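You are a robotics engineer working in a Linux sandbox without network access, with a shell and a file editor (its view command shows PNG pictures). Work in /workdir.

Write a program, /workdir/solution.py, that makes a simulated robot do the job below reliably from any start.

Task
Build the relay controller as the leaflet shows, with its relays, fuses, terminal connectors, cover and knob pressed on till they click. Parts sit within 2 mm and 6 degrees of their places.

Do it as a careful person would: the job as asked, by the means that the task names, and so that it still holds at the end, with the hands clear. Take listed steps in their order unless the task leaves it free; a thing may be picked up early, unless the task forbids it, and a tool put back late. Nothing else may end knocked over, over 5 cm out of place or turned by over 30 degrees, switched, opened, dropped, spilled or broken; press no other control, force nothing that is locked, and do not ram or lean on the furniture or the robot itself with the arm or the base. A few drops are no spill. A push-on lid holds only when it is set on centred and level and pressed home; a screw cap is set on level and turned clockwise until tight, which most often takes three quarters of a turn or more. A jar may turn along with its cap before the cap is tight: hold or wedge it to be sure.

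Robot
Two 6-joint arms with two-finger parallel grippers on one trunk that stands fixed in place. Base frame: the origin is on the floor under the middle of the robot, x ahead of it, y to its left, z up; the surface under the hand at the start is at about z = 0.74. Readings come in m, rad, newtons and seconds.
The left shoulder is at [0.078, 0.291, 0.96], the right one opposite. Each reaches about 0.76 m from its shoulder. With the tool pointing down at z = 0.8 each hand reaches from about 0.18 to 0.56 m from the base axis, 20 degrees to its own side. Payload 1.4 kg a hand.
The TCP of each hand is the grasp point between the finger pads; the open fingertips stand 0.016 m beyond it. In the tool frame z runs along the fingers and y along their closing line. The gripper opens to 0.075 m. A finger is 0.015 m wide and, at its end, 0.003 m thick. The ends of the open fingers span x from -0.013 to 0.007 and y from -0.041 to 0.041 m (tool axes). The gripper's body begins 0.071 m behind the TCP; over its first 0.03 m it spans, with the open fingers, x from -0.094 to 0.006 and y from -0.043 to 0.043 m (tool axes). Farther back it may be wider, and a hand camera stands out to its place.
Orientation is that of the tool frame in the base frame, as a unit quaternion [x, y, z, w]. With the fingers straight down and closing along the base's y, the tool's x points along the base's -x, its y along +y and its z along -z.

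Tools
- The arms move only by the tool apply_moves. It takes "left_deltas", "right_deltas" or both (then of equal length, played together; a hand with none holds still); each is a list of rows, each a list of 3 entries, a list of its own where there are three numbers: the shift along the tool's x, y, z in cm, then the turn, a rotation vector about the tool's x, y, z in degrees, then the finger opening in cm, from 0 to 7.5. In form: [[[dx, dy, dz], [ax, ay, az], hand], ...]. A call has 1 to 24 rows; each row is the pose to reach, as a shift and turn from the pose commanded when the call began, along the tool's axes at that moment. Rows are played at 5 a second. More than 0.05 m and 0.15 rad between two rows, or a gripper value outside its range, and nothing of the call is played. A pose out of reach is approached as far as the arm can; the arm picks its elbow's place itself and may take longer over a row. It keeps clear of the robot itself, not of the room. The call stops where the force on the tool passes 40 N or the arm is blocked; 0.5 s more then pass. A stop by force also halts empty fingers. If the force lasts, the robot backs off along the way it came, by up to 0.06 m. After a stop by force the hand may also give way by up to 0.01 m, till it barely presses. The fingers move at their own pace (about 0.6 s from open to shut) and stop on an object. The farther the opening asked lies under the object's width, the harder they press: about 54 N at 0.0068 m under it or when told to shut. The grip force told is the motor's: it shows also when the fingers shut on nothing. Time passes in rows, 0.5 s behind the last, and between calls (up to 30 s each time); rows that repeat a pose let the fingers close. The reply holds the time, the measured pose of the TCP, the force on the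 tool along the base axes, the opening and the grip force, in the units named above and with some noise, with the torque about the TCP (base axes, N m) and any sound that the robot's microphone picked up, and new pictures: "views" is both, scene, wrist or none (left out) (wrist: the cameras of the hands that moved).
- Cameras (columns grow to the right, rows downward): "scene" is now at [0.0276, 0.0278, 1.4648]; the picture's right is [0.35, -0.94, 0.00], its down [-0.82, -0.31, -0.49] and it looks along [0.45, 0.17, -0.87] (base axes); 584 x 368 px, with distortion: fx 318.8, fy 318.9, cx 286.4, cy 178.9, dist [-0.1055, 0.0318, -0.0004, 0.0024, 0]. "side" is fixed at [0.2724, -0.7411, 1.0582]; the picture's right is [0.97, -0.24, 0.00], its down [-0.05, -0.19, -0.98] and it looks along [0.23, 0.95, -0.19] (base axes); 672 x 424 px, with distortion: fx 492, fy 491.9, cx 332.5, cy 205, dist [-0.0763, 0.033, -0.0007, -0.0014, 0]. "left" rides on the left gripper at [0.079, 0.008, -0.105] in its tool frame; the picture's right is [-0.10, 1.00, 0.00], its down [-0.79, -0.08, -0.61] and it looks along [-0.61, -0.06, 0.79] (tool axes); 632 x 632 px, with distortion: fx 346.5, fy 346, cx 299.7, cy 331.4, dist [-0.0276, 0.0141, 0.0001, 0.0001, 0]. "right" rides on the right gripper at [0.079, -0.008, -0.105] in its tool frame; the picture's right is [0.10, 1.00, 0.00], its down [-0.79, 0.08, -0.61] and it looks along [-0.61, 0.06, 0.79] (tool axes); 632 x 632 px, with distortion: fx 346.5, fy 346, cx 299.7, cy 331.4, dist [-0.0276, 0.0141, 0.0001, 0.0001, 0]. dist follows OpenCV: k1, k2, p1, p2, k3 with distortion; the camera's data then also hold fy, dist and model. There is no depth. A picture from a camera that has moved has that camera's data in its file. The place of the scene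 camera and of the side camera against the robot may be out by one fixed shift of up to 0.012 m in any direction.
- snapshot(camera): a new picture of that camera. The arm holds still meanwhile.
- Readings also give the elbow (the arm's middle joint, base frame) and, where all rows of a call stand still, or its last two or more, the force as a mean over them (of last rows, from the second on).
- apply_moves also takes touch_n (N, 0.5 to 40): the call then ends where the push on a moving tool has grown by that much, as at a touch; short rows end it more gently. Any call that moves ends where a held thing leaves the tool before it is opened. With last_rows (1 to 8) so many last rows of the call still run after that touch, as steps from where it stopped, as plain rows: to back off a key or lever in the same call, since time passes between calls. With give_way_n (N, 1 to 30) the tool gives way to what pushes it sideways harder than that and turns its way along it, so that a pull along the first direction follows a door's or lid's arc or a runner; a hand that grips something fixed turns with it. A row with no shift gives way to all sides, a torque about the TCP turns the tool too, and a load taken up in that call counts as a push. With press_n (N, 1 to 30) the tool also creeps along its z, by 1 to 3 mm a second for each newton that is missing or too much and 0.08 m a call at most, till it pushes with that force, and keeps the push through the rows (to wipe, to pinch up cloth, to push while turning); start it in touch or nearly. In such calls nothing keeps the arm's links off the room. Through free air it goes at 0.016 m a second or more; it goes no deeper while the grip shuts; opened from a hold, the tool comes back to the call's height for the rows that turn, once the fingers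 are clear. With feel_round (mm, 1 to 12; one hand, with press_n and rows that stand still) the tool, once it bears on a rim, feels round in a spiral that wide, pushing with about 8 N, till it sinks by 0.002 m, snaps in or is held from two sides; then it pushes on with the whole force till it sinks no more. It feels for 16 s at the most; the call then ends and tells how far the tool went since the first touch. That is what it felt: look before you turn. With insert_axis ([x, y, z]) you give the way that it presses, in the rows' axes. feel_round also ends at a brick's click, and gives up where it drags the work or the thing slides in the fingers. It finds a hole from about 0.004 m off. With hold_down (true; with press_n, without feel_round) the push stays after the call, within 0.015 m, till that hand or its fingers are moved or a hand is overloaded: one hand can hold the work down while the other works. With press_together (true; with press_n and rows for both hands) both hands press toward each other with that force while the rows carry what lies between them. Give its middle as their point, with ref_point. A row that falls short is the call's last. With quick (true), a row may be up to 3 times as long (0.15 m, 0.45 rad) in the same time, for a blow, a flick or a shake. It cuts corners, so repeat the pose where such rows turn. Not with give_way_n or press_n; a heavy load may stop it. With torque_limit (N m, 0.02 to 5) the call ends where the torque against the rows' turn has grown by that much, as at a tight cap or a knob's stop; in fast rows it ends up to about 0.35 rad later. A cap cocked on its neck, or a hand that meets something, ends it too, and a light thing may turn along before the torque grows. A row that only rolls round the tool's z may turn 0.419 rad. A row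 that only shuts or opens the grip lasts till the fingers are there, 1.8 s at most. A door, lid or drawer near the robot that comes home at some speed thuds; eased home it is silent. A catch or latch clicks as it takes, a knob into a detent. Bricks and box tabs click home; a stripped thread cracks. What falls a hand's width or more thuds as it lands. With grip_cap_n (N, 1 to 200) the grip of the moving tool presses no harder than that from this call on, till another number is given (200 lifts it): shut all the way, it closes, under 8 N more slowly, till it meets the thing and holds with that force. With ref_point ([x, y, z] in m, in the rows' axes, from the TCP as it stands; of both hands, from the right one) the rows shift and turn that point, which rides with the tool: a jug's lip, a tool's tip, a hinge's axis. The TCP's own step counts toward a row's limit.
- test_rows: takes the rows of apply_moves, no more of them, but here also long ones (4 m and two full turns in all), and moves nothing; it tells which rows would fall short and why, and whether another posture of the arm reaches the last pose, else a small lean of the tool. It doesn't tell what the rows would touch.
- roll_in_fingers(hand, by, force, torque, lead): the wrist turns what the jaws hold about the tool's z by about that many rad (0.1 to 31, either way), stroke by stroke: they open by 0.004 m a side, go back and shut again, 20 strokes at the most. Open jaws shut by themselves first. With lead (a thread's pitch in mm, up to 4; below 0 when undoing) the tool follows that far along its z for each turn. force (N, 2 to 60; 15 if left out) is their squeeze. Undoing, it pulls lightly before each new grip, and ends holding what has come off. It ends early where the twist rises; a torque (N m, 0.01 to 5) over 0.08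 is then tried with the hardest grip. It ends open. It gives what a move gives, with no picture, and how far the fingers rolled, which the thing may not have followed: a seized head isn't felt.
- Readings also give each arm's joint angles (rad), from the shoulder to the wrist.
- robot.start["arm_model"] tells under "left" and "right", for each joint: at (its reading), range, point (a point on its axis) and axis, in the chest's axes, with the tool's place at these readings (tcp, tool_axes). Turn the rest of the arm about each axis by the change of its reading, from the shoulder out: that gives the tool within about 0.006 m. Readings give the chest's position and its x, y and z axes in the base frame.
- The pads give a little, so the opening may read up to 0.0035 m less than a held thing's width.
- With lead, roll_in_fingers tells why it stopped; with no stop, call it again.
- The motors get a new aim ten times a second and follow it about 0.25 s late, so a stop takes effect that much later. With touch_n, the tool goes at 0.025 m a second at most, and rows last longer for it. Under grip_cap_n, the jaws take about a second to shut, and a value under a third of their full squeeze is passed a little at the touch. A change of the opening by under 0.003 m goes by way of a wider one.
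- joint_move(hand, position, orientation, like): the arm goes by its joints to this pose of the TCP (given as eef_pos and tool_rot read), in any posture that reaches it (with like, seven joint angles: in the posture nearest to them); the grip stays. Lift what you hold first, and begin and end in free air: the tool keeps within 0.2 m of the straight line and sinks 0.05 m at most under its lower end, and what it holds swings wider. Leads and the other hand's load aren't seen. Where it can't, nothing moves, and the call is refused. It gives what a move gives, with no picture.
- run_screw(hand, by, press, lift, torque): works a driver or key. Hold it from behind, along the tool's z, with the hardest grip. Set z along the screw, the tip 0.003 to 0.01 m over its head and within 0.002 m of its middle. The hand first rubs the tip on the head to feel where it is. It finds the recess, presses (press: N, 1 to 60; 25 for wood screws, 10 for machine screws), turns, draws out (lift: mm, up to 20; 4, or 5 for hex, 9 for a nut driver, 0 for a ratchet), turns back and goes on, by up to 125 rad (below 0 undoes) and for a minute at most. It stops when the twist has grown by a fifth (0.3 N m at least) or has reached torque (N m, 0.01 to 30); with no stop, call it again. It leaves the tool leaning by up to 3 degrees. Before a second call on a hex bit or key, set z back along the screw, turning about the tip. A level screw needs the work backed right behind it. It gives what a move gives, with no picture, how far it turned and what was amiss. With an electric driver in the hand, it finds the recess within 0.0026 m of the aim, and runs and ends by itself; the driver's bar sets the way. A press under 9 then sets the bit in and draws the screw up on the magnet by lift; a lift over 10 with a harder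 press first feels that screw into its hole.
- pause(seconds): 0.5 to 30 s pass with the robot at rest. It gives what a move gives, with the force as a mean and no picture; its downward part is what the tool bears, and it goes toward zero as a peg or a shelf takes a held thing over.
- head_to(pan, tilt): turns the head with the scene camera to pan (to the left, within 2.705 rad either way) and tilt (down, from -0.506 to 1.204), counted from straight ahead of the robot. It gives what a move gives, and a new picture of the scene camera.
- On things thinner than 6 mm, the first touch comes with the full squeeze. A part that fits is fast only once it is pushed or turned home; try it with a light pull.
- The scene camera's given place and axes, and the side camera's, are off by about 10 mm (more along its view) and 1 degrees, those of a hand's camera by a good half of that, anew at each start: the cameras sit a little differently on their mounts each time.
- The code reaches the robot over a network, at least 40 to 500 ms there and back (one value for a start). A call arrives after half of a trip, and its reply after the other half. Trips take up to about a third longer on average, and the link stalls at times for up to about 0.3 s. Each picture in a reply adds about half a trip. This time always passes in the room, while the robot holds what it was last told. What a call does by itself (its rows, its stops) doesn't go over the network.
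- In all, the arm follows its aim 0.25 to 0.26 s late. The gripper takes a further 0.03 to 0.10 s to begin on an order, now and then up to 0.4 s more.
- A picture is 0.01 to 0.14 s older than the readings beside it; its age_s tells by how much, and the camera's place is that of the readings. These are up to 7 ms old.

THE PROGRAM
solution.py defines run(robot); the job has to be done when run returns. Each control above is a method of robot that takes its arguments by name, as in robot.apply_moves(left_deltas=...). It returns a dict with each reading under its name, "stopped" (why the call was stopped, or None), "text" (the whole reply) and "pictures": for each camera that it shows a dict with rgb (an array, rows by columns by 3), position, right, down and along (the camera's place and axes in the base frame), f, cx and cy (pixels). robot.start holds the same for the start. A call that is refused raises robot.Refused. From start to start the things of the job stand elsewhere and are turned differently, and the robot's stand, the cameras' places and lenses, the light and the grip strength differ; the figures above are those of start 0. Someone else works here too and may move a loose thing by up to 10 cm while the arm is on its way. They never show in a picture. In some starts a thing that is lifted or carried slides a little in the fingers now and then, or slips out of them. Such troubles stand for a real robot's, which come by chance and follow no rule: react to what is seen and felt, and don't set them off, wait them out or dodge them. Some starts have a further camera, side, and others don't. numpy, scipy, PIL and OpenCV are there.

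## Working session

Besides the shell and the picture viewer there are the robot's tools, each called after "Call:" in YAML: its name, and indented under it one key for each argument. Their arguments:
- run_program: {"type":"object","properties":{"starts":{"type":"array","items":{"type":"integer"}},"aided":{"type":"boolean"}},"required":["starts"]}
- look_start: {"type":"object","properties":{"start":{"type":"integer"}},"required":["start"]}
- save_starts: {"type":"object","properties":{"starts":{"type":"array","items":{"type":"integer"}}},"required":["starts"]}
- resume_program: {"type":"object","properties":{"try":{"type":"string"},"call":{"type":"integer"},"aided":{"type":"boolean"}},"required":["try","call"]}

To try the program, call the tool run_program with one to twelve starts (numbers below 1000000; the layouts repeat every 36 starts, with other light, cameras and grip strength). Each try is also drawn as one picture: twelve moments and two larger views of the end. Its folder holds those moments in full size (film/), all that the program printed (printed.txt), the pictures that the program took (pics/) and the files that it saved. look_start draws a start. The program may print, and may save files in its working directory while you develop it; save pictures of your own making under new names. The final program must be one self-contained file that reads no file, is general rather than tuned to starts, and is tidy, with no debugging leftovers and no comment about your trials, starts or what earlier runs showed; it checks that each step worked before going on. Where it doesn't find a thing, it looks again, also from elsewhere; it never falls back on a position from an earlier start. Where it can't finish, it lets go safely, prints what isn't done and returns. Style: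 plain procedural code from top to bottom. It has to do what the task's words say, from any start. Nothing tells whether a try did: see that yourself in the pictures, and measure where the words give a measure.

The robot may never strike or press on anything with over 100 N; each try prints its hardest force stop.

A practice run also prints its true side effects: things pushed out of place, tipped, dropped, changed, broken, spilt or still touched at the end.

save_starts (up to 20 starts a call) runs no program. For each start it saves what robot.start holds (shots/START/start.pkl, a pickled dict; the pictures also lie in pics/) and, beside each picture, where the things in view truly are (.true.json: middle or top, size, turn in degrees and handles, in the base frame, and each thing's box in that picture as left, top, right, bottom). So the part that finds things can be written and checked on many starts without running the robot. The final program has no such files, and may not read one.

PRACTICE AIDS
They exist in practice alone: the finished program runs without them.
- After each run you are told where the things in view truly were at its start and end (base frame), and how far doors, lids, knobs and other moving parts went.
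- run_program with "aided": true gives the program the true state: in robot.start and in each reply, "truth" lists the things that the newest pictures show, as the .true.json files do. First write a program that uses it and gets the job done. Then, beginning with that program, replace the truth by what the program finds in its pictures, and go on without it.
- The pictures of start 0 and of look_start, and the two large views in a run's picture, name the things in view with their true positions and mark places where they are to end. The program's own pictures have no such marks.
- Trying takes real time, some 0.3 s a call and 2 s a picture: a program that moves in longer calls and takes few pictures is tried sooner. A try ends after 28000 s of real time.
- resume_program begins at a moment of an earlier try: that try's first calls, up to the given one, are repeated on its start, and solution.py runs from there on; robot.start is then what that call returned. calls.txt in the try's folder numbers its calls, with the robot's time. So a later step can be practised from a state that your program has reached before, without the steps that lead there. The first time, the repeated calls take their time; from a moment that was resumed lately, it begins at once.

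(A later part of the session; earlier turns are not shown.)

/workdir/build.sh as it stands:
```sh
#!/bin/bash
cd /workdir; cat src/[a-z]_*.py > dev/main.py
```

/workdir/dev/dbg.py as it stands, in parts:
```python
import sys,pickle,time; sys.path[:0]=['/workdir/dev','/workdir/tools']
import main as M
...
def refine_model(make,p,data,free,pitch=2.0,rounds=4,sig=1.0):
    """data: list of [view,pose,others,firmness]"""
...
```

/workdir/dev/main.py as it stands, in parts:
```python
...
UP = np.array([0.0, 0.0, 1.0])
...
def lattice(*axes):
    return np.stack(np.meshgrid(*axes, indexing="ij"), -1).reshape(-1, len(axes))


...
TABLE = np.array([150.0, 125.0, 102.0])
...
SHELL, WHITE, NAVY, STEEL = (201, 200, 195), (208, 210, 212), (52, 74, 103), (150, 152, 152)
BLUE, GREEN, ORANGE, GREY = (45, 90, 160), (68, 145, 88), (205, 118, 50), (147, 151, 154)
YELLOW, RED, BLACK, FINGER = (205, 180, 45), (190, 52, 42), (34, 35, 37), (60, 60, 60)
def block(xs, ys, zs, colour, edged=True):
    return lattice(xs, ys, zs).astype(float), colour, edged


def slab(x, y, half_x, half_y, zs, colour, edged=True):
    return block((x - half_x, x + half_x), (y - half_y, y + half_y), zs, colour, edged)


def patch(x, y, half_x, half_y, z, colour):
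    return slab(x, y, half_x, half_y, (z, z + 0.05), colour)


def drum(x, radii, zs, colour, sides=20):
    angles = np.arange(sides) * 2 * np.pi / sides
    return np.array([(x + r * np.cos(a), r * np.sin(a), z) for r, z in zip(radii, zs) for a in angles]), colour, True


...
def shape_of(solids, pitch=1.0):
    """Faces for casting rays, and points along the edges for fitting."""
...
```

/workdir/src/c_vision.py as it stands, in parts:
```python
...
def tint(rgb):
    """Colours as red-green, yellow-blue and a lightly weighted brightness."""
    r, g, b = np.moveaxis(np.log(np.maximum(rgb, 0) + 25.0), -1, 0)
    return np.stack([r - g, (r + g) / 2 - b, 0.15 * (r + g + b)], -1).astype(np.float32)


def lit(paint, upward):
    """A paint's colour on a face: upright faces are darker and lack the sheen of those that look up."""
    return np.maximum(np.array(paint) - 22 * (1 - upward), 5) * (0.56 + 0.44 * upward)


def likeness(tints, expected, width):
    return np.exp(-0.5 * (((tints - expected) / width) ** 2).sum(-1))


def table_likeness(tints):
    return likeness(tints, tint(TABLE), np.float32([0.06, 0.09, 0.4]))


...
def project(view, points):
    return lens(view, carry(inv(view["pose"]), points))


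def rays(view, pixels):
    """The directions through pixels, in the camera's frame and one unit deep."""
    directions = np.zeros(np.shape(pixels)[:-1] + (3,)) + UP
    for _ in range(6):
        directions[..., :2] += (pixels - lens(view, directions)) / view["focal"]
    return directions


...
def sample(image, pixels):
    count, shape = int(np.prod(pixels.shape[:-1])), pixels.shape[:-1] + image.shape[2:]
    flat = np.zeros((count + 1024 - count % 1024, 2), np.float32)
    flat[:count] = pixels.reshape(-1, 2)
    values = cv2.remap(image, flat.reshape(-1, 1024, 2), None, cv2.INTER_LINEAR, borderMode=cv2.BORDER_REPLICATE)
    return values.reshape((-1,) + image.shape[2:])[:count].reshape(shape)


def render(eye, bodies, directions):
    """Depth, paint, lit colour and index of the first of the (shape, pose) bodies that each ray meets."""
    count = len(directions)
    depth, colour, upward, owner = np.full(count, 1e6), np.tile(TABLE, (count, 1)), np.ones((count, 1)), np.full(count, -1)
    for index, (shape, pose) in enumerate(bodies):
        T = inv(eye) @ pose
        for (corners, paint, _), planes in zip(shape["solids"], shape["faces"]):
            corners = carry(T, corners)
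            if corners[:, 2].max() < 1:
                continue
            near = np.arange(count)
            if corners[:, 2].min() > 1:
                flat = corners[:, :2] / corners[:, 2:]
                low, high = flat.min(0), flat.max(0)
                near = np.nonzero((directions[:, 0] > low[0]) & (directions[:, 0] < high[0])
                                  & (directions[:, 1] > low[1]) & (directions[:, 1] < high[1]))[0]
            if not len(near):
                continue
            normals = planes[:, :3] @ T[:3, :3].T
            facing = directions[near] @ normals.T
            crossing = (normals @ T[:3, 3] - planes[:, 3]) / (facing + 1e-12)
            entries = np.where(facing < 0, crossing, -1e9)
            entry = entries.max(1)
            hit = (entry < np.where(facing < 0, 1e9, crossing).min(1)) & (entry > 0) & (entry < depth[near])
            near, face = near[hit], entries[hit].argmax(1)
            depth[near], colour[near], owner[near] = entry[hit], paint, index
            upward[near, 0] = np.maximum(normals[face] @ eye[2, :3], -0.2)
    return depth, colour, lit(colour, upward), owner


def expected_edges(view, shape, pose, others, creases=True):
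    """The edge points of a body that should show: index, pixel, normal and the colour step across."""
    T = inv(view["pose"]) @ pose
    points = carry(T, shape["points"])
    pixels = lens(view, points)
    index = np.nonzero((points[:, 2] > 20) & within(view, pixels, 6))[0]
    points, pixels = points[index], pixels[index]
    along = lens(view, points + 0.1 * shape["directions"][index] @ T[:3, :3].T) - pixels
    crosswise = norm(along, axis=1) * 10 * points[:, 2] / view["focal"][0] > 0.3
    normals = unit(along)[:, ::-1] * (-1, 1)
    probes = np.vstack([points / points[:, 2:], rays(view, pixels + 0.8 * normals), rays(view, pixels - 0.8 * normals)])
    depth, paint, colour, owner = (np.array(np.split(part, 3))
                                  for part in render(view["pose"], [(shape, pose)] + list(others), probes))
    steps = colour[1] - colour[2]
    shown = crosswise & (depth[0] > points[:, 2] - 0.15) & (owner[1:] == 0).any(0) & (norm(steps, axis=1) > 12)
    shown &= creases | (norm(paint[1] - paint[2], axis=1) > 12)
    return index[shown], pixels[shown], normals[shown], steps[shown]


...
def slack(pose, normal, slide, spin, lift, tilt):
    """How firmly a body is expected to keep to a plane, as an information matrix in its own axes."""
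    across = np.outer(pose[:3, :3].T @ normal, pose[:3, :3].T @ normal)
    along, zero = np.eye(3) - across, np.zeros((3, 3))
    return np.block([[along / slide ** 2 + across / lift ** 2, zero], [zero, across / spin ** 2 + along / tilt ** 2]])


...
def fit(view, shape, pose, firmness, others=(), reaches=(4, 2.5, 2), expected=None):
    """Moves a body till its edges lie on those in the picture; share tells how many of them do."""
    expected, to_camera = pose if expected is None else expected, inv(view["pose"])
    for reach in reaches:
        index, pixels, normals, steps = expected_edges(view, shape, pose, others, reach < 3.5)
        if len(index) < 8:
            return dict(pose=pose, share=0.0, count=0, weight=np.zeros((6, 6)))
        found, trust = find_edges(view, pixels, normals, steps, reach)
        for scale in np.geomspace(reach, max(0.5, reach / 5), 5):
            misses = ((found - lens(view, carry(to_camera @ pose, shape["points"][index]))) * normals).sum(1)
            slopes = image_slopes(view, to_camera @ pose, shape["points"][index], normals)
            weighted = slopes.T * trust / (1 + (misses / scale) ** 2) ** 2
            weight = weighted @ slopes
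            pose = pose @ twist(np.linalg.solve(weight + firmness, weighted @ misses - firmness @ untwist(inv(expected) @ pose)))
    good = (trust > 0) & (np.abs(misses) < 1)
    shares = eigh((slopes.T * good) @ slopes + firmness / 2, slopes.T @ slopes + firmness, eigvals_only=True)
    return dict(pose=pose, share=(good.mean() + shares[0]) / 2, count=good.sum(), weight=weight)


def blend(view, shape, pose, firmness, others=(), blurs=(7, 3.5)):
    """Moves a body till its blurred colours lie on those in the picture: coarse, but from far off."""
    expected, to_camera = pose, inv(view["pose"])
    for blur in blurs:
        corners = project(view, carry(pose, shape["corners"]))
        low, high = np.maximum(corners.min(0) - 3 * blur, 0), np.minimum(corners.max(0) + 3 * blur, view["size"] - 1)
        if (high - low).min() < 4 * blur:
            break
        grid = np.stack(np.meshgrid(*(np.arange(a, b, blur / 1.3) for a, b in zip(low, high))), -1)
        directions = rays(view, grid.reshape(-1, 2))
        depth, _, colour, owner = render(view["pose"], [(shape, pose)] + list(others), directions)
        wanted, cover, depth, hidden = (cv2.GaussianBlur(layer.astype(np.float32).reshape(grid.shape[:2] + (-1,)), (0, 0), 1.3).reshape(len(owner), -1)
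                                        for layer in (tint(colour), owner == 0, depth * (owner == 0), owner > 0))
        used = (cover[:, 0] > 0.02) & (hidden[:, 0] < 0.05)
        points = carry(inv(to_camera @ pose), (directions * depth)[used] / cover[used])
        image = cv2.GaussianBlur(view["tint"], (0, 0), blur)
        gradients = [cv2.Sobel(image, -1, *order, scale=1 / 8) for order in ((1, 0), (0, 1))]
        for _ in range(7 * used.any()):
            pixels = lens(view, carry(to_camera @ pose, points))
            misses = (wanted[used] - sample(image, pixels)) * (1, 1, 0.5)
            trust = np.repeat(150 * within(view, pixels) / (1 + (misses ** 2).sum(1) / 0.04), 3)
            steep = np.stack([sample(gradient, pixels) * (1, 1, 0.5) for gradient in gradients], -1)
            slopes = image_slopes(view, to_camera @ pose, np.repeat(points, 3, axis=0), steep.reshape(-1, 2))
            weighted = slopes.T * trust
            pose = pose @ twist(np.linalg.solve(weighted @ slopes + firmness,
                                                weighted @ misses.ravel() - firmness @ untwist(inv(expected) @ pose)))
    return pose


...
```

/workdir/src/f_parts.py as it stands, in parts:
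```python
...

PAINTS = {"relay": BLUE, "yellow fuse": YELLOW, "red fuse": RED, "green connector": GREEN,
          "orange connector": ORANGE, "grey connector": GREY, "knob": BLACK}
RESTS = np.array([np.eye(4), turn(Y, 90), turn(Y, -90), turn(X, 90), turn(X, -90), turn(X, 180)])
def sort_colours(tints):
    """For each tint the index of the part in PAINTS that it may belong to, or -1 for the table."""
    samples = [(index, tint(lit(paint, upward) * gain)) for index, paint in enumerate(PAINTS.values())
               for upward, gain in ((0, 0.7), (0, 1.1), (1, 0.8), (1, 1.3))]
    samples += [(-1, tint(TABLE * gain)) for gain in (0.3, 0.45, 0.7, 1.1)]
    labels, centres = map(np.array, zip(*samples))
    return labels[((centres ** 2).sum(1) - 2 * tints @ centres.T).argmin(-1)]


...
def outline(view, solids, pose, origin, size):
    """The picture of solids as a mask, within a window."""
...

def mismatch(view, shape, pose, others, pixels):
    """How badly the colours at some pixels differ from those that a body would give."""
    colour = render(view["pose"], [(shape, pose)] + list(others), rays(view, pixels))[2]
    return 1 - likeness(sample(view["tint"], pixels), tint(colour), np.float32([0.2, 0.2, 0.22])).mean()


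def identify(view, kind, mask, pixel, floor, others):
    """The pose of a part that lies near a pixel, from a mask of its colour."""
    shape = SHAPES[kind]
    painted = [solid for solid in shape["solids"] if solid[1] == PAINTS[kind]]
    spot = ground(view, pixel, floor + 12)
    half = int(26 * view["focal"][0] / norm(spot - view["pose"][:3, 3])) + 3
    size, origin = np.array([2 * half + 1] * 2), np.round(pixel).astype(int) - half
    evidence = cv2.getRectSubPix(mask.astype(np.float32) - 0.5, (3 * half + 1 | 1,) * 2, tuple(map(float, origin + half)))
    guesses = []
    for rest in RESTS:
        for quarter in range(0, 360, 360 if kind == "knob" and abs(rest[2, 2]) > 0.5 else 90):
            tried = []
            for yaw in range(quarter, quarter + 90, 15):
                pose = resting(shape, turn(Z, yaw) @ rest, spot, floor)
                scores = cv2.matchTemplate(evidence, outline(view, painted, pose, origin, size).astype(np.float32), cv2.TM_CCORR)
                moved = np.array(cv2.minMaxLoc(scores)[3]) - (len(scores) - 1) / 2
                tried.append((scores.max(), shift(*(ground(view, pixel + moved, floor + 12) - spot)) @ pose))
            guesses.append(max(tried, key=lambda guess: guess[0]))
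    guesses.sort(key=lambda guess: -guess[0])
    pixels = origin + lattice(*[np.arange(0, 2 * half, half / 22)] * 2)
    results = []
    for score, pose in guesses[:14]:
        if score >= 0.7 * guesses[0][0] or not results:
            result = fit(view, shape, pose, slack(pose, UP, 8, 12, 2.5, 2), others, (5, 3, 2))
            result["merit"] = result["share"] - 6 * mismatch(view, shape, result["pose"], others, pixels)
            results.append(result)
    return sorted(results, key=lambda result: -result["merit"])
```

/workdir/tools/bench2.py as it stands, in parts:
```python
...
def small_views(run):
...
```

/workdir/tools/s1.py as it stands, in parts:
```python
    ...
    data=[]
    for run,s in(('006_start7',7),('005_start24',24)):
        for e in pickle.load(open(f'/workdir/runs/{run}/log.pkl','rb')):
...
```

View /workdir/v.png

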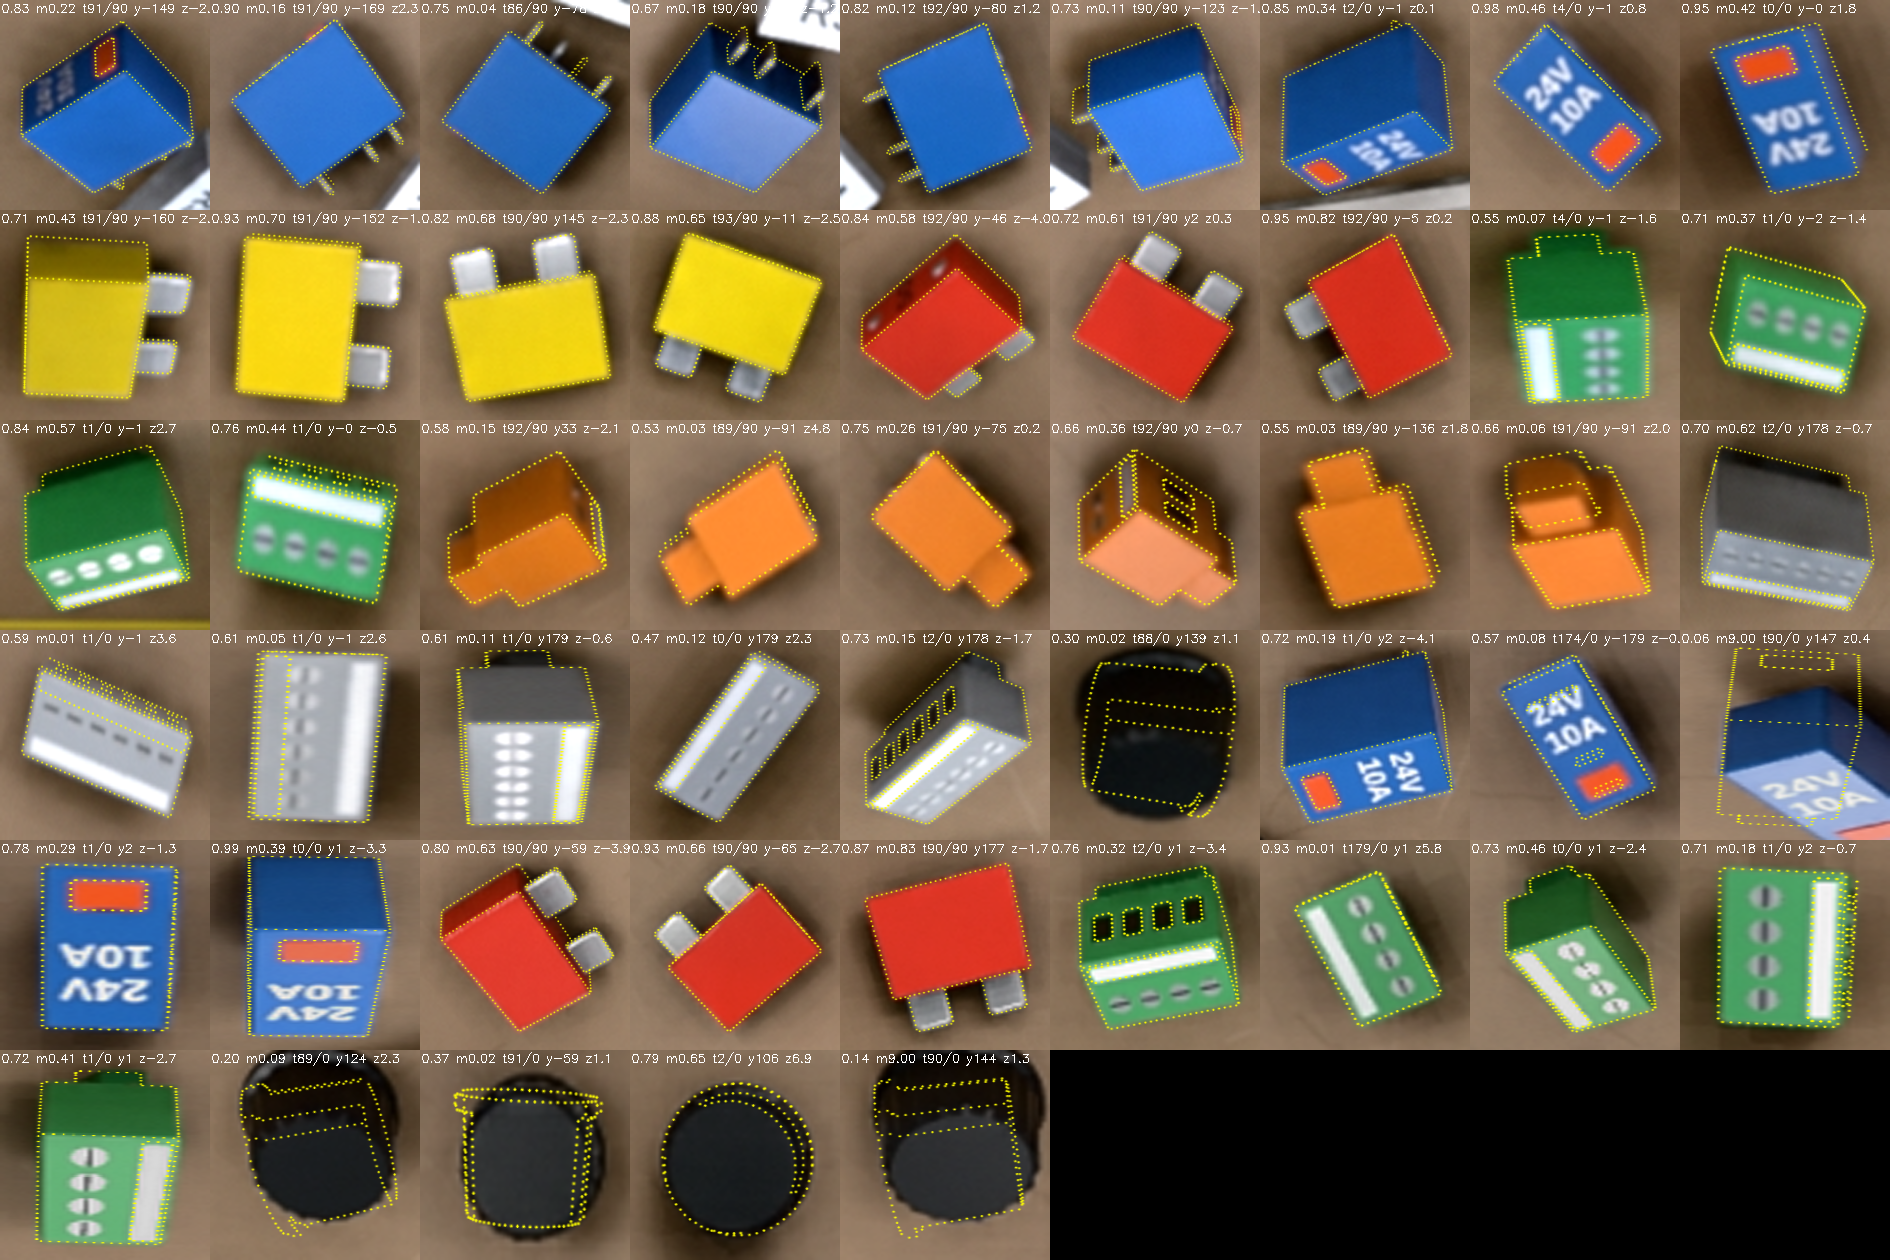

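```bash
cd /workdir && python3 - <<'E'
s=open('src/c_vision.py').read()
s=s.replace('''def lit(paint, upward):
    """A paint's colour on a face: upright faces are darker and lack the sheen of those that look up."""
''','''def lit(paint, normal):
    """A paint's colour on a face: upright faces are darker and lack the sheen of those that look up."""
    upward = np.maximum(np.asarray(normal)[..., 2:], -0.2)
''')
s=s.replace('Depth, paint, lit colour and','Depth, paint, normal and')
s=s.replace('depth, colour, upward, owner = np.full(count, 1e6), np.tile(TABLE, (count, 1)), np.ones((count, 1)), np.full(count, -1)','depth, colour, normal, owner = np.full(count, 1e6), np.tile(TABLE, (count, 1)), np.tile(UP, (count, 1)), np.full(count, -1)')
s=s.replace('upward[near, 0] = np.maximum(normals[face] @ eye[2, :3], -0.2)','normal[near] = normals[face] @ eye[:3, :3].T')
s=s.replace('return depth, colour, lit(colour, upward), owner','return depth, colour, normal, owner')
s=s.replace('depth, paint, colour, owner = (np.array','depth, paint, facing, owner = (np.array').replace('steps = colour[1] - colour[2]','steps = lit(paint[1], facing[1]) - lit(paint[2], facing[2])')
s=s.replace('depth, _, colour, owner = render(view','depth, paint, normal, owner = render(view').replace('(tint(colour), owner == 0','(tint(lit(paint, normal)), owner == 0')
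s=s.replace('share=0.0, count=0, weight','share=0.0, found=0, missed=0, weight').replace('count=good.sum(), weight','found=good.sum(), missed=(~good).sum(), weight')
open('src/c_vision.py','w').write(s)
s=open('src/f_parts.py').read()
s=s.replace('''tint(lit(paint, upward) * gain)) for index, paint in enumerate(PAINTS.values())
               for upward, gain in ((0, 0.7), (0, 1.1), (1, 0.8), (1, 1.3))]''','''tint(colour)) for index, paint in enumerate(np.array(list(PAINTS.values())))
               for colour in (0.6 * lit(paint, 0 * UP), 1.1 * lit(paint, 0 * UP), 0.8 * paint, 1.25 * paint - 20, paint + 45)]''')
a=s.index('def mismatch');b=s.index('def identify')
s=s[:a]+'''def agreement(view, shape, pose, others, pixels):
    """How well the colours at some pixels agree with a body, each of whose faces may be lit in its own way."""
    _, paint, normal, owner = render(view["pose"], [(shape, pose)] + list(others), rays(view, pixels))
    seen, wanted, main = sample(view["tint"], pixels), tint(lit(paint, normal)), (paint == shape["solids"][0][1]).all(1)
    merit = np.where(owner < 0, table_likeness(seen), likeness(seen, wanted, 0.3) * (1 - table_likeness(seen)))
    faces = np.where(owner == 0, np.round(normal @ pose[:3, :3]) @ (1, 3, 9), np.nan)
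    for face in np.unique(faces[main & (owner == 0)]):
        on = faces == face
        lighting = np.clip(np.median((seen - wanted)[on & main], 0), -0.45, 0.45)
        close = likeness(seen[on], wanted[on] + np.where(main[on, None], 1, (0, 0, 1)) * lighting,
                         np.where(main[on, None], (0.17, 0.17, 0.08), (0.4, 0.4, 0.15)))
        merit[on] = close * (1 - table_likeness(seen[on]))
    return merit.mean()


'''+s[b:]
s=s.replace('''result["merit"] = result["share"] - 6 * mismatch(view, shape, result["pose"], others, pixels)''','''result["merit"] = ((result["found"] - result["missed"] / 2) / 300 + 0.1 * pose[2, 2]
                               + 12 * agreement(view, shape, result["pose"], others, pixels))''')
open('src/f_parts.py','w').write(s)
E
./build.sh; cat > /tmp/t.py <<'E'
import sys; sys.path.insert(0,'/workdir/tools')
from bench2 import *
from types import SimpleNamespace as NS
np.set_printoptions(precision=2)
D={}
for run in('006_start7','005_start24'):
    for v,t in small_views(run):
        k=t['kind'];lab=sort_colours(v['tint']);m=(lab==list(PAINTS).index(k)) if list(PAINTS).index(k)<5 else lab>=5
        m&=outline(v,v['fingers'][0]['solids'],v['tool'],np.zeros(2),v['size'])==0
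        n,l,st,c=cv2.connectedComponentsWithStats(cv2.morphologyEx(m.astype(np.uint8),cv2.MORPH_OPEN,np.ones((3,3))))
        u=project(v,[t['centre']])[0];i=min([i for i in range(1,n) if st[i,4]>250],key=lambda i:norm(c[i]-u),default=0)
        if norm(c[i]-u)>45 or not i: continue
        M.RESTS=RESTS[1:5] if t['tilt'] else RESTS[:1]
        r=identify(v,k,m,c[i],740,[v['fingers']])[0]
        if r['share']>.45 or k=='knob': D.setdefault(k,[]).append([v,r['pose'],[v['fingers']],slack(r['pose'],UP,8,12,.6,.7)])
def relay(p):
    p=NS(**p);return [slab(0,0,p.a,p.b,(p.z0,p.H),BLUE),patch(0,p.ty,p.ta,p.tb,p.H+p.th,RED)]+[slab(0,y,w,p.pt,(0,p.z0),STEEL) for y,w in((-10,p.pa),(-3,p.pa),(10,p.pb))]
def fuse(c):
    def f(p):
        p=NS(**p);return [slab(0,0,p.a,p.b,(p.z0,p.H),c)]+[slab(0,y,p.pt,p.pw,(p.e,p.z0),STEEL) for y in(-p.py,p.py)]
    return f
def plug(n,c):
    def f(p):
        p=NS(**p);return [slab(0,0,p.a,p.b,(p.z0,p.H),c),block((-p.a+p.fi,p.a-p.fi),(p.f0,p.f1),(p.e,p.z0),c),patch(0,p.ly,p.a-p.li,p.lb,p.H+p.lh,WHITE)]+[block((x-p.hw,x+p.hw),(-p.b-.05,-p.b),(p.h0,p.h1),BLACK) for x in p.hp*(np.arange(n)-(n-1)/2)]
    return f
def knob(p):
    p=NS(**p);return [drum(0,(p.r1,p.r2),(p.z1,p.H),BLACK),drum(0,(p.r0,p.r0),(0,p.z1),BLACK)]
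kp=dict(b=7,z0=7.5,H=24,fi=1.8,f0=-3.5,f1=3.5,ly=-5,li=.8,lb=1.5,lh=0,hw=1.5,h0=12,h1=18.3,hp=5,e=0)
fu=dict(a=4.5,b=14.5,z0=8,H=29,pt=.4,pw=4,py=8,e=0)
for k,f,p in(('relay',relay,dict(a=7,b=14.5,z0=6,H=32,ty=-9.5,ta=4,tb=2.5,th=0,pt=.45,pa=2.5,pb=4.5)),('yellow fuse',fuse(YELLOW),fu),('red fuse',fuse(RED),fu),('green connector',plug(4,GREEN),dict(kp,a=11.5)),('orange connector',plug(2,ORANGE),dict(kp,a=6.5)),('grey connector',plug(6,GREY),dict(kp,a=16.5)),('knob',knob,dict(r0=11,r1=10.5,r2=10,z1=2,H=16))):
    print(k);p=refine_model(f,p,D[k],list(p),1.0,5,.7);B=shape_of(f(p));S={}
    for v,T,o,_ in D[k]:
        uv=project(v,[T[:3,3]])[0]+lattice(*[np.arange(-70,70,1.5)]*2);d,pa,n,ow=render(v['pose'],[(B,T)],rays(v,uv));got=sample(v['image'],uv);key=np.c_[pa,n[:,2]>.7]
        for q in np.unique(key[ow==0],axis=0):
            m=(key==q).all(1)
            if m.sum()>10: S.setdefault(tuple(q.astype(int).tolist()),[]).append(np.median(got[m],0))
    print('   ',{q:np.median(a,0).astype(int).tolist() for q,a in S.items()})
E
python3 /tmp/t.py | sed 's/±0\.0[0-9]//g'
```

```text
relay
[70 72 75 75 76 81 82 83 83 83 85 87 90]
a=6.99, b=14.53, z0=5.42, H=31.43, ty=-9.57, ta=4.06, tb=2.57, th=0.29, pt=0.85, pa=2.15, pb=4.41
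    {(45, 90, 160, 0): [19, 63, 121], (45, 90, 160, 1): [53, 105, 194], (190, 52, 42, 0): [124, 47, 39], (150, 152, 152, 1): [111, 112, 119], (150, 152, 152, 0): [46, 40, 40], (190, 52, 42, 1): [228, 87, 64]}
yellow fuse
[74 77 81 81]
a=4.02, b=14.54, z0=8.06±0.40, H=29.01±0.40, pt=0.30, pw=4.12, py=8.02, e=-0.08±0.40
    {(150, 152, 152, 1): [178, 177, 178], (205, 180, 45, 0): [152, 125, 39], (205, 180, 45, 1): [242, 214, 23]}
red fuse
[73 77 79 79 82 86]
a=3.96, b=14.52, z0=8.10±0.40, H=29.03±0.40, pt=0.11, pw=4.18, py=8.04, e=-0.14±0.40
    {(150, 152, 152, 1): [149, 140, 141], (190, 52, 42, 0): [126, 28, 8], (190, 52, 42, 1): [215, 51, 35]}
green connector
[70 71 73 75 75 76 76 86 87]
b=7.00, z0=7.09±0.33, H=23.82±0.29, fi=1.43, f0=-4.02, f1=3.80±0.10, ly=-4.63, li=1.28, lb=1.46, lh=0.41, hw=1.64, h0=12.51±0.31, h1=18.66±0.30, hp=5.26, e=-0.49±0.34, a=11.69
    {(68, 145, 88, 0): [39, 101, 45], (68, 145, 88, 1): [87, 169, 113], (208, 210, 212, 1): [220, 238, 236], (34, 35, 37, 0): [26, 47, 13]}
orange connector
[59 60 66 70 71 80]
b=7.00, z0=6.97±0.32, H=23.79±0.32, fi=1.38, f0=-4.16, f1=4.06, ly=-4.45±0.10, li=0.99±0.16, lb=1.64, lh=0.02, hw=1.37, h0=12.72±0.33, h1=18.55±0.33, hp=5.37±0.16, e=-0.20±0.32, a=6.46
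    {(205, 118, 50, 0): [127, 67, 11], (205, 118, 50, 1): [239, 134, 48], (208, 210, 212, 0): [122, 91, 77], (34, 35, 37, 0): [41, 14, 0]}
grey connector
[54 55 59 62 66 84]
b=6.83, z0=7.41±0.34, H=23.65±0.29, fi=1.60±0.11, f0=-3.81±0.10, f1=3.72±0.13, ly=-5.12, li=1.05, lb=1.64, lh=0.30, hw=1.47, h0=12.48±0.32, h1=18.31±0.31, hp=5.17, e=-0.04±0.35, a=16.67
    {(147, 151, 154, 0): [98, 94, 90], (147, 151, 154, 1): [174, 178, 186], (208, 210, 212, 1): [231, 234, 239], (34, 35, 37, 0): [42, 36, 29]}
knob
[55 55 61 69 69 82]
r0=11.27, r1=11.30, r2=9.68, z1=0.08, H=14.65
    {(34, 35, 37, 0): [20, 13, 7], (34, 35, 37, 1): [35, 37, 38]}
```

```bash
cd /workdir; ls; ls src dev tools runs; wc -l src/*.py dev/*.py; cat build.sh
```

```text
build.sh
dev
ffit.pkl
lay_a.png
lay_b.png
pics
runs
shots
solution.py
src
start0
state_a.pkl
state_b.pkl
state_c.pkl
tools
v.png
v2.png
v3.png
dev:
__pycache__
dbg.py
kin.py
main.py
mod0.py
mv.py
vis.py

runs:
002_start1
004_start0
005_start24
005_start7
006_start7
007_start14
007_start24
007_start30
008_start0
008_start24
009_start24
010_start24
011_start24

src:
a_base.py
b_shapes.py
c_vision.py
d_motion.py
e_calib.py
f_parts.py

tools:
b1.py
b2.py
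b3.py
bench1.py
bench2.py
c1.py
c2.py
f1.py
lay.py
mont.py
s1.py
z.py
   135 src/a_base.py
   136 src/b_shapes.py
   270 src/c_vision.py
   107 src/d_motion.py
    63 src/e_calib.py
    80 src/f_parts.py
    93 dev/dbg.py
    54 dev/kin.py
   791 dev/main.py
    64 dev/mod0.py
    34 dev/mv.py
   199 dev/vis.py
  2026 total
#!/bin/bash
cd /workdir; cat src/[a-z]_*.py > dev/main.py
```

```bash
cd /workdir; cat src/a_base.py src/b_shapes.py
```

```text
"""Builds the relay controller: board, relays, fuses, connectors, cover and knob.

Lengths are in mm, angles in degrees, and a pose is a 4 x 4 matrix in the base frame.
"""
import cv2
import numpy as np
from numpy.linalg import inv, norm
from scipy.linalg import eigh
from scipy.optimize import least_squares
from scipy.spatial import ConvexHull
from scipy.spatial.transform import Rotation

X, Y, Z = 0, 1, 2
UP = np.array([0.0, 0.0, 1.0])
TABLE_Z = 740.0

link = {}     # the robot and its latest reply
arms = {}     # for each hand: its calibration, its finger opening and what it holds
things = []   # what is known to be on the table


# ---------------------------------------------------------------- geometry

def identities(shape):
    return np.tile(np.eye(4), tuple(shape) + (1, 1))


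def shift(x, y, z):
    T = identities(np.broadcast(x, y, z).shape)
    T[..., 0, 3], T[..., 1, 3], T[..., 2, 3] = x, y, z
    return T


def turn(axis, degrees):
    a = np.radians(degrees)
    i, j = (axis + 1) % 3, (axis + 2) % 3
    T = identities(np.shape(a))
    T[..., i, i] = T[..., j, j] = np.cos(a)
    T[..., j, i], T[..., i, j] = np.sin(a), -np.sin(a)
    return T


def frame(R, position):
    T = np.eye(4)
    T[:3, :3], T[:3, 3] = R, position
    return T


def twist(v):
    """The pose for a shift and a rotation vector."""
    return frame(Rotation.from_rotvec(v[3:], degrees=True).as_matrix(), v[:3])


def untwist(T):
    return np.r_[T[:3, 3], Rotation.from_matrix(T[:3, :3]).as_rotvec(degrees=True)]


def carry(T, points):
    """Points moved by a pose, or by each of several poses."""
    return np.asarray(points, float) @ np.swapaxes(T[..., :3, :3], -1, -2) + T[..., None, :3, 3]


def unit(v):
    return v / (norm(v, axis=-1, keepdims=True) + 1e-12)


def lattice(*axes):
    return np.stack(np.meshgrid(*axes, indexing="ij"), -1).reshape(-1, len(axes))


def spread(half, step):
    n = int(np.ceil(half / step))
    return np.arange(-n, n + 1) * float(step)


def heading(v):
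    return np.degrees(np.arctan2(v[..., 1], v[..., 0]))


def slant(a, b):
    """The angle between two directions."""
    return np.degrees(np.arccos(np.clip((unit(a) * unit(b)).sum(-1), -1, 1)))


# ---------------------------------------------------------------- the arms' joints

SIDE = {"left": 1, "right": -1}
DOWN = np.diag([-1.0, 1.0, -1.0, 1.0])
UPPER_ARM, FOREARM, FOREARM_BEND = 264.0, np.hypot(245, 60), np.degrees(np.arctan2(60, 245))
LOWEST = np.array([-148.0, -88, FOREARM_BEND + 10, -88, 2, -118])
HIGHEST = np.array([173.0, 118, 175, 88, 178, 118])


def shoulder(hand):
    return np.array([60.0, 300.0 * SIDE[hand], 960.0])


def forward(hand, q):
    """The tool's pose for joint angles."""
    s, q = SIDE[hand], np.moveaxis(q, -1, 0)
    return (shift(*shoulder(hand)) @ turn(Z, -s * q[0]) @ shift(20, 0, 0) @ turn(Y, q[1])
            @ shift(0, 0, UPPER_ARM) @ turn(Y, q[2]) @ shift(-60, 0, 245) @ turn(Y, q[3] - 180)
            @ shift(0, 0, -74) @ turn(X, s * (q[4] - 90)) @ turn(Z, s * q[5])
            @ shift(-44, 0, -166.5) @ DOWN)


def inverse(hand, T):
    """The joint angles for a tool's pose; beyond reach the elbow comes out straight."""
    s = SIDE[hand]
    wrist = (T @ np.array([-44, 0, -166.5, 1]))[..., :3] - shoulder(hand)
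    swing = heading(wrist)
    local = turn(Z, -swing) @ T
    pitch = np.arctan2(local[..., 0, 2], -local[..., 2, 2])
    lean = np.degrees(np.arcsin(np.clip(local[..., 1, 2], -1, 1)))
    out = np.hypot(wrist[..., 0], wrist[..., 1]) - 20 - 74 * np.sin(pitch)
    rise = wrist[..., 2] + 74 * np.cos(pitch)
    bend = np.arccos(np.clip((out ** 2 + rise ** 2 - UPPER_ARM ** 2 - FOREARM ** 2)
                             / (2 * UPPER_ARM * FOREARM), -1, 1))
    upper = np.degrees(np.arctan2(out, rise)
                       - np.arctan2(FOREARM * np.sin(bend), UPPER_ARM + FOREARM * np.cos(bend)))
    elbow, pitch = np.degrees(bend) + FOREARM_BEND, np.degrees(pitch)
    roll = heading((turn(X, -lean) @ turn(Y, pitch) @ local @ DOWN)[..., :2, 0])
    return np.stack([-s * swing, upper, elbow, 180 - pitch - upper - elbow, 90 + s * lean, s * roll], -1)


def pointing(yaw, pitch=0.0, lean=0.0):
    """The tool turned down, its camera facing along yaw and its fingers pitched that way."""
    return turn(Z, yaw) @ turn(Y, -np.asarray(pitch)) @ turn(X, lean) @ DOWN


def leeway(hand, T):
    """How many degrees the joints have to spare at a pose."""
    q = inverse(hand, T) - arms[hand]["offset"]
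    return np.minimum(q - LOWEST, HIGHEST - q).min(-1)


# ---------------------------------------------------------------- shapes
# A shape is a union of convex solids, each given by its corners and its colour.

TABLE = np.array([150.0, 125.0, 102.0])
PCB, SOCKET, SLOT = (44, 96, 79), (40, 44, 47), (8, 10, 14)
SHELL, WHITE, NAVY, STEEL = (201, 200, 195), (208, 210, 212), (52, 74, 103), (150, 152, 152)
BLUE, GREEN, ORANGE, GREY = (45, 90, 160), (68, 145, 88), (205, 118, 50), (147, 151, 154)
YELLOW, RED, BLACK, FINGER = (205, 180, 45), (190, 52, 42), (34, 35, 37), (60, 60, 60)


def block(xs, ys, zs, colour, edged=True):
    return lattice(xs, ys, zs).astype(float), colour, edged


def slab(x, y, half_x, half_y, zs, colour, edged=True):
    return block((x - half_x, x + half_x), (y - half_y, y + half_y), zs, colour, edged)


def patch(x, y, half_x, half_y, z, colour):
    return slab(x, y, half_x, half_y, (z, z + 0.05), colour)


def drum(x, radii, zs, colour, sides=20):
    angles = np.arange(sides) * 2 * np.pi / sides
    return np.array([(x + r * np.cos(a), r * np.sin(a), z) for r, z in zip(radii, zs) for a in angles]), colour, True


def well(x, y, half_x, half_y, wall, height, colour):
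    return [solid for s in (-1, 1) for solid in (
        slab(x + s * (half_x - wall / 2), y, wall / 2, half_y, (0, height), colour),
        slab(x, y + s * (half_y - wall / 2), half_x - wall, wall / 2, (0, height), colour))]


def wall(axis, inner, bevel, outer, span, zs):
    """A wall of the housing that faces along an axis, with a lead-in at its inner top edge."""
    low, knee, top = zs
    section = [(inner, low), (inner, knee), (bevel, top), (outer, top), (outer, low)]
    return np.array([(a, b, z) if axis == X else (b, a, z) for a, z in section for b in span], float), SHELL, True


def shape_of(solids, pitch=1.0):
    """Faces for casting rays, and points along the edges for fitting."""
    faces, points, directions = [], [], []
    for corners, _, edged in solids:
        planes = ConvexHull(corners).equations
        on = np.abs(corners @ planes[:, :3].T + planes[:, 3]) < 1e-6
        distinct = np.unique(on, axis=1, return_index=True)[1]
        on = on[:, distinct].astype(int)
        faces.append(planes[distinct])
        for a, b in zip(*np.nonzero(np.triu(on @ on.T >= 2, 1) * edged)):
            edge = corners[b] - corners[a]
            count = int(norm(edge) / pitch + 0.4)
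            points += [corners[a] + edge * (k + 0.5) / count for k in range(count)]
            directions += [unit(edge)] * count
    corners = np.vstack([solid[0] for solid in solids])
    return dict(solids=solids, faces=faces, points=np.array(points), directions=np.array(directions),
                corners=corners, low=corners.min(0), high=corners.max(0))


def board_solids():
    solids = [slab(0, 0, 80, 50, (-1.6, 0), PCB), patch(-74, -35, 4.1, 4.1, 0, YELLOW),
              slab(-12, 37.2, 7, 7, (0, 0.6), SOCKET), slab(63, 0, 7.9, 7.9, (0, 10.7), STEEL),
              drum(63, (2.9, 2.9), (10.7, 53.5), BLACK, 12)]
    for x in (-66, -45, -24, -3):
        solids += well(x, 0, 9.8, 17.2, 1.3, 10.7, SOCKET) + [slab(x, 0, 8.5, 15.9, (0, 6.9), SOCKET, False)]
        solids += [patch(x, y, half, 0.8, 6.9, SLOT) for y, half in ((-10, 2.9), (-3, 2.9), (10, 4.9))]
    for x, colour in ((20, YELLOW), (37, RED)):
        solids += well(x, 0, 7.3, 17.2, 1.3, 12.6, SOCKET) + [slab(x, 0, 6, 15.9, (0, 8.9), SOCKET, False)]
        solids += [patch(x, y, 0.8, 4.45, 8.9, SLOT) for y in (-8, 8)] + [patch(x, -20.9, 4.7, 2.6, 0, colour)]
    for x, y, half, colour in ((-46, -41, 12.75, GREEN), (0, -41, 12.75, GREEN), (46, -41, 12.75, GREEN),
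                               (-46, 41, 7.75, ORANGE), (30, 41, 17.8, GREY)):
        solids += well(x, y, half, 6.65, 2.4, 7.7, colour)
    return solids


def housing_solids():
    solids = [slab(0, 0, 80, 50, (0, 4), (165, 165, 162), False), patch(-85.8, -41, 2.85, 9.7, 16, YELLOW)]
    for s in (-1, 1):
        solids += [wall(X, s * 80.1, s * 82, s * 90, (-54, 54), (0, 14.1, 16)),
                   wall(Y, s * 50.1, s * 52, s * 54, (-80.1, 80.1), (0, 14.1, 16)),
                   wall(X, s * 85.1, s * 87.1, s * 90, (-27.2, 27.2), (16, 20, 22))]
        solids += [wall(Y, t * 27.2, t * 29.2, t * 31.3, (s * 81, s * 90), (16, 20, 22)) for t in (-1, 1)]
        solids += [slab(0, s * y, 80, 1.5, (4, 8.9), SHELL) for y in (15, 44)]
    return solids


def cover_solids():
    return [slab(0, 0, 85, 27, (0, 36.5), WHITE), patch(-26.4, 0, 53.4, 20.55, 36.5, NAVY),
            drum(63, (4.55, 4.55), (36.5, 36.55), BLACK, 12)]


def relay_solids():
    pins = [slab(0, y, half, 0.45, (0, 6), STEEL) for y, half in ((-10, 2.5), (-3, 2.5), (10, 4.5))]
    return [slab(0, 0, 7, 14.5, (6, 32), BLUE), patch(0, -9.5, 4, 2.5, 32, RED)] + pins


def fuse_solids(colour):
    return [slab(0, 0, 4.5, 14.5, (8, 29), colour)] + [slab(0, y, 0.4, 4, (0, 8), STEEL) for y in (-8, 8)]


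def connector_solids(poles, colour):
    half = 1.5 + 2.5 * poles
    holes = [block((x - 1.5, x + 1.5), (-7.05, -7), (12, 18.3), BLACK) for x in 5 * np.arange(poles) - 2.5 * (poles - 1)]
    return [slab(0, 0, half, 7, (7.5, 24), colour), slab(0, 0, half - 1.8, 3.5, (0, 7.5), colour),
            patch(0, -5, half - 0.8, 1.5, 24, WHITE)] + holes


# Sections through a finger: its z, the x of its front and back, its thickness, the relief of its back.
FINGER_SECTIONS = np.array([(16, 4.57, -2, 3.3, 1), (13.8, 5.97, -4.76, 2.78, 0), (1.1, 5.84, -16.66, 5.07, 0),
                            (-15.7, 5.84, -31.76, 8.34, 1), (-42, 6, -60, 24, 2)])


def finger_solids(gap):
    solids = []
    for s in (-1, 1):
        rings = [[(front, s * (gap / 2 + relief), z), (front, s * (gap / 2 + thick), z), (back, s * (gap / 2 + relief), z)]
                 for z, front, back, thick, relief in FINGER_SECTIONS]
        solids += [(np.array(rings[i] + rings[i + 1]), FINGER, i < 3) for i in range(4)]
    return solids


SHAPES = {
    "housing": shape_of(housing_solids(), 2.5),
    "board": shape_of(board_solids(), 2.0),
    "cover": shape_of(cover_solids(), 2.0),
    "tray": shape_of([slab(0, 0, 105, 90, (0, 12), WHITE)], 2.5),
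    "relay": shape_of(relay_solids()),
    "yellow fuse": shape_of(fuse_solids(YELLOW)),
    "red fuse": shape_of(fuse_solids(RED)),
    "green connector": shape_of(connector_solids(4, GREEN)),
    "orange connector": shape_of(connector_solids(2, ORANGE)),
    "grey connector": shape_of(connector_solids(6, GREY)),
    "knob": shape_of([drum(0, (9.7, 9), (2, 16), BLACK), drum(0, (11, 11), (0, 2), BLACK)]),
}
```

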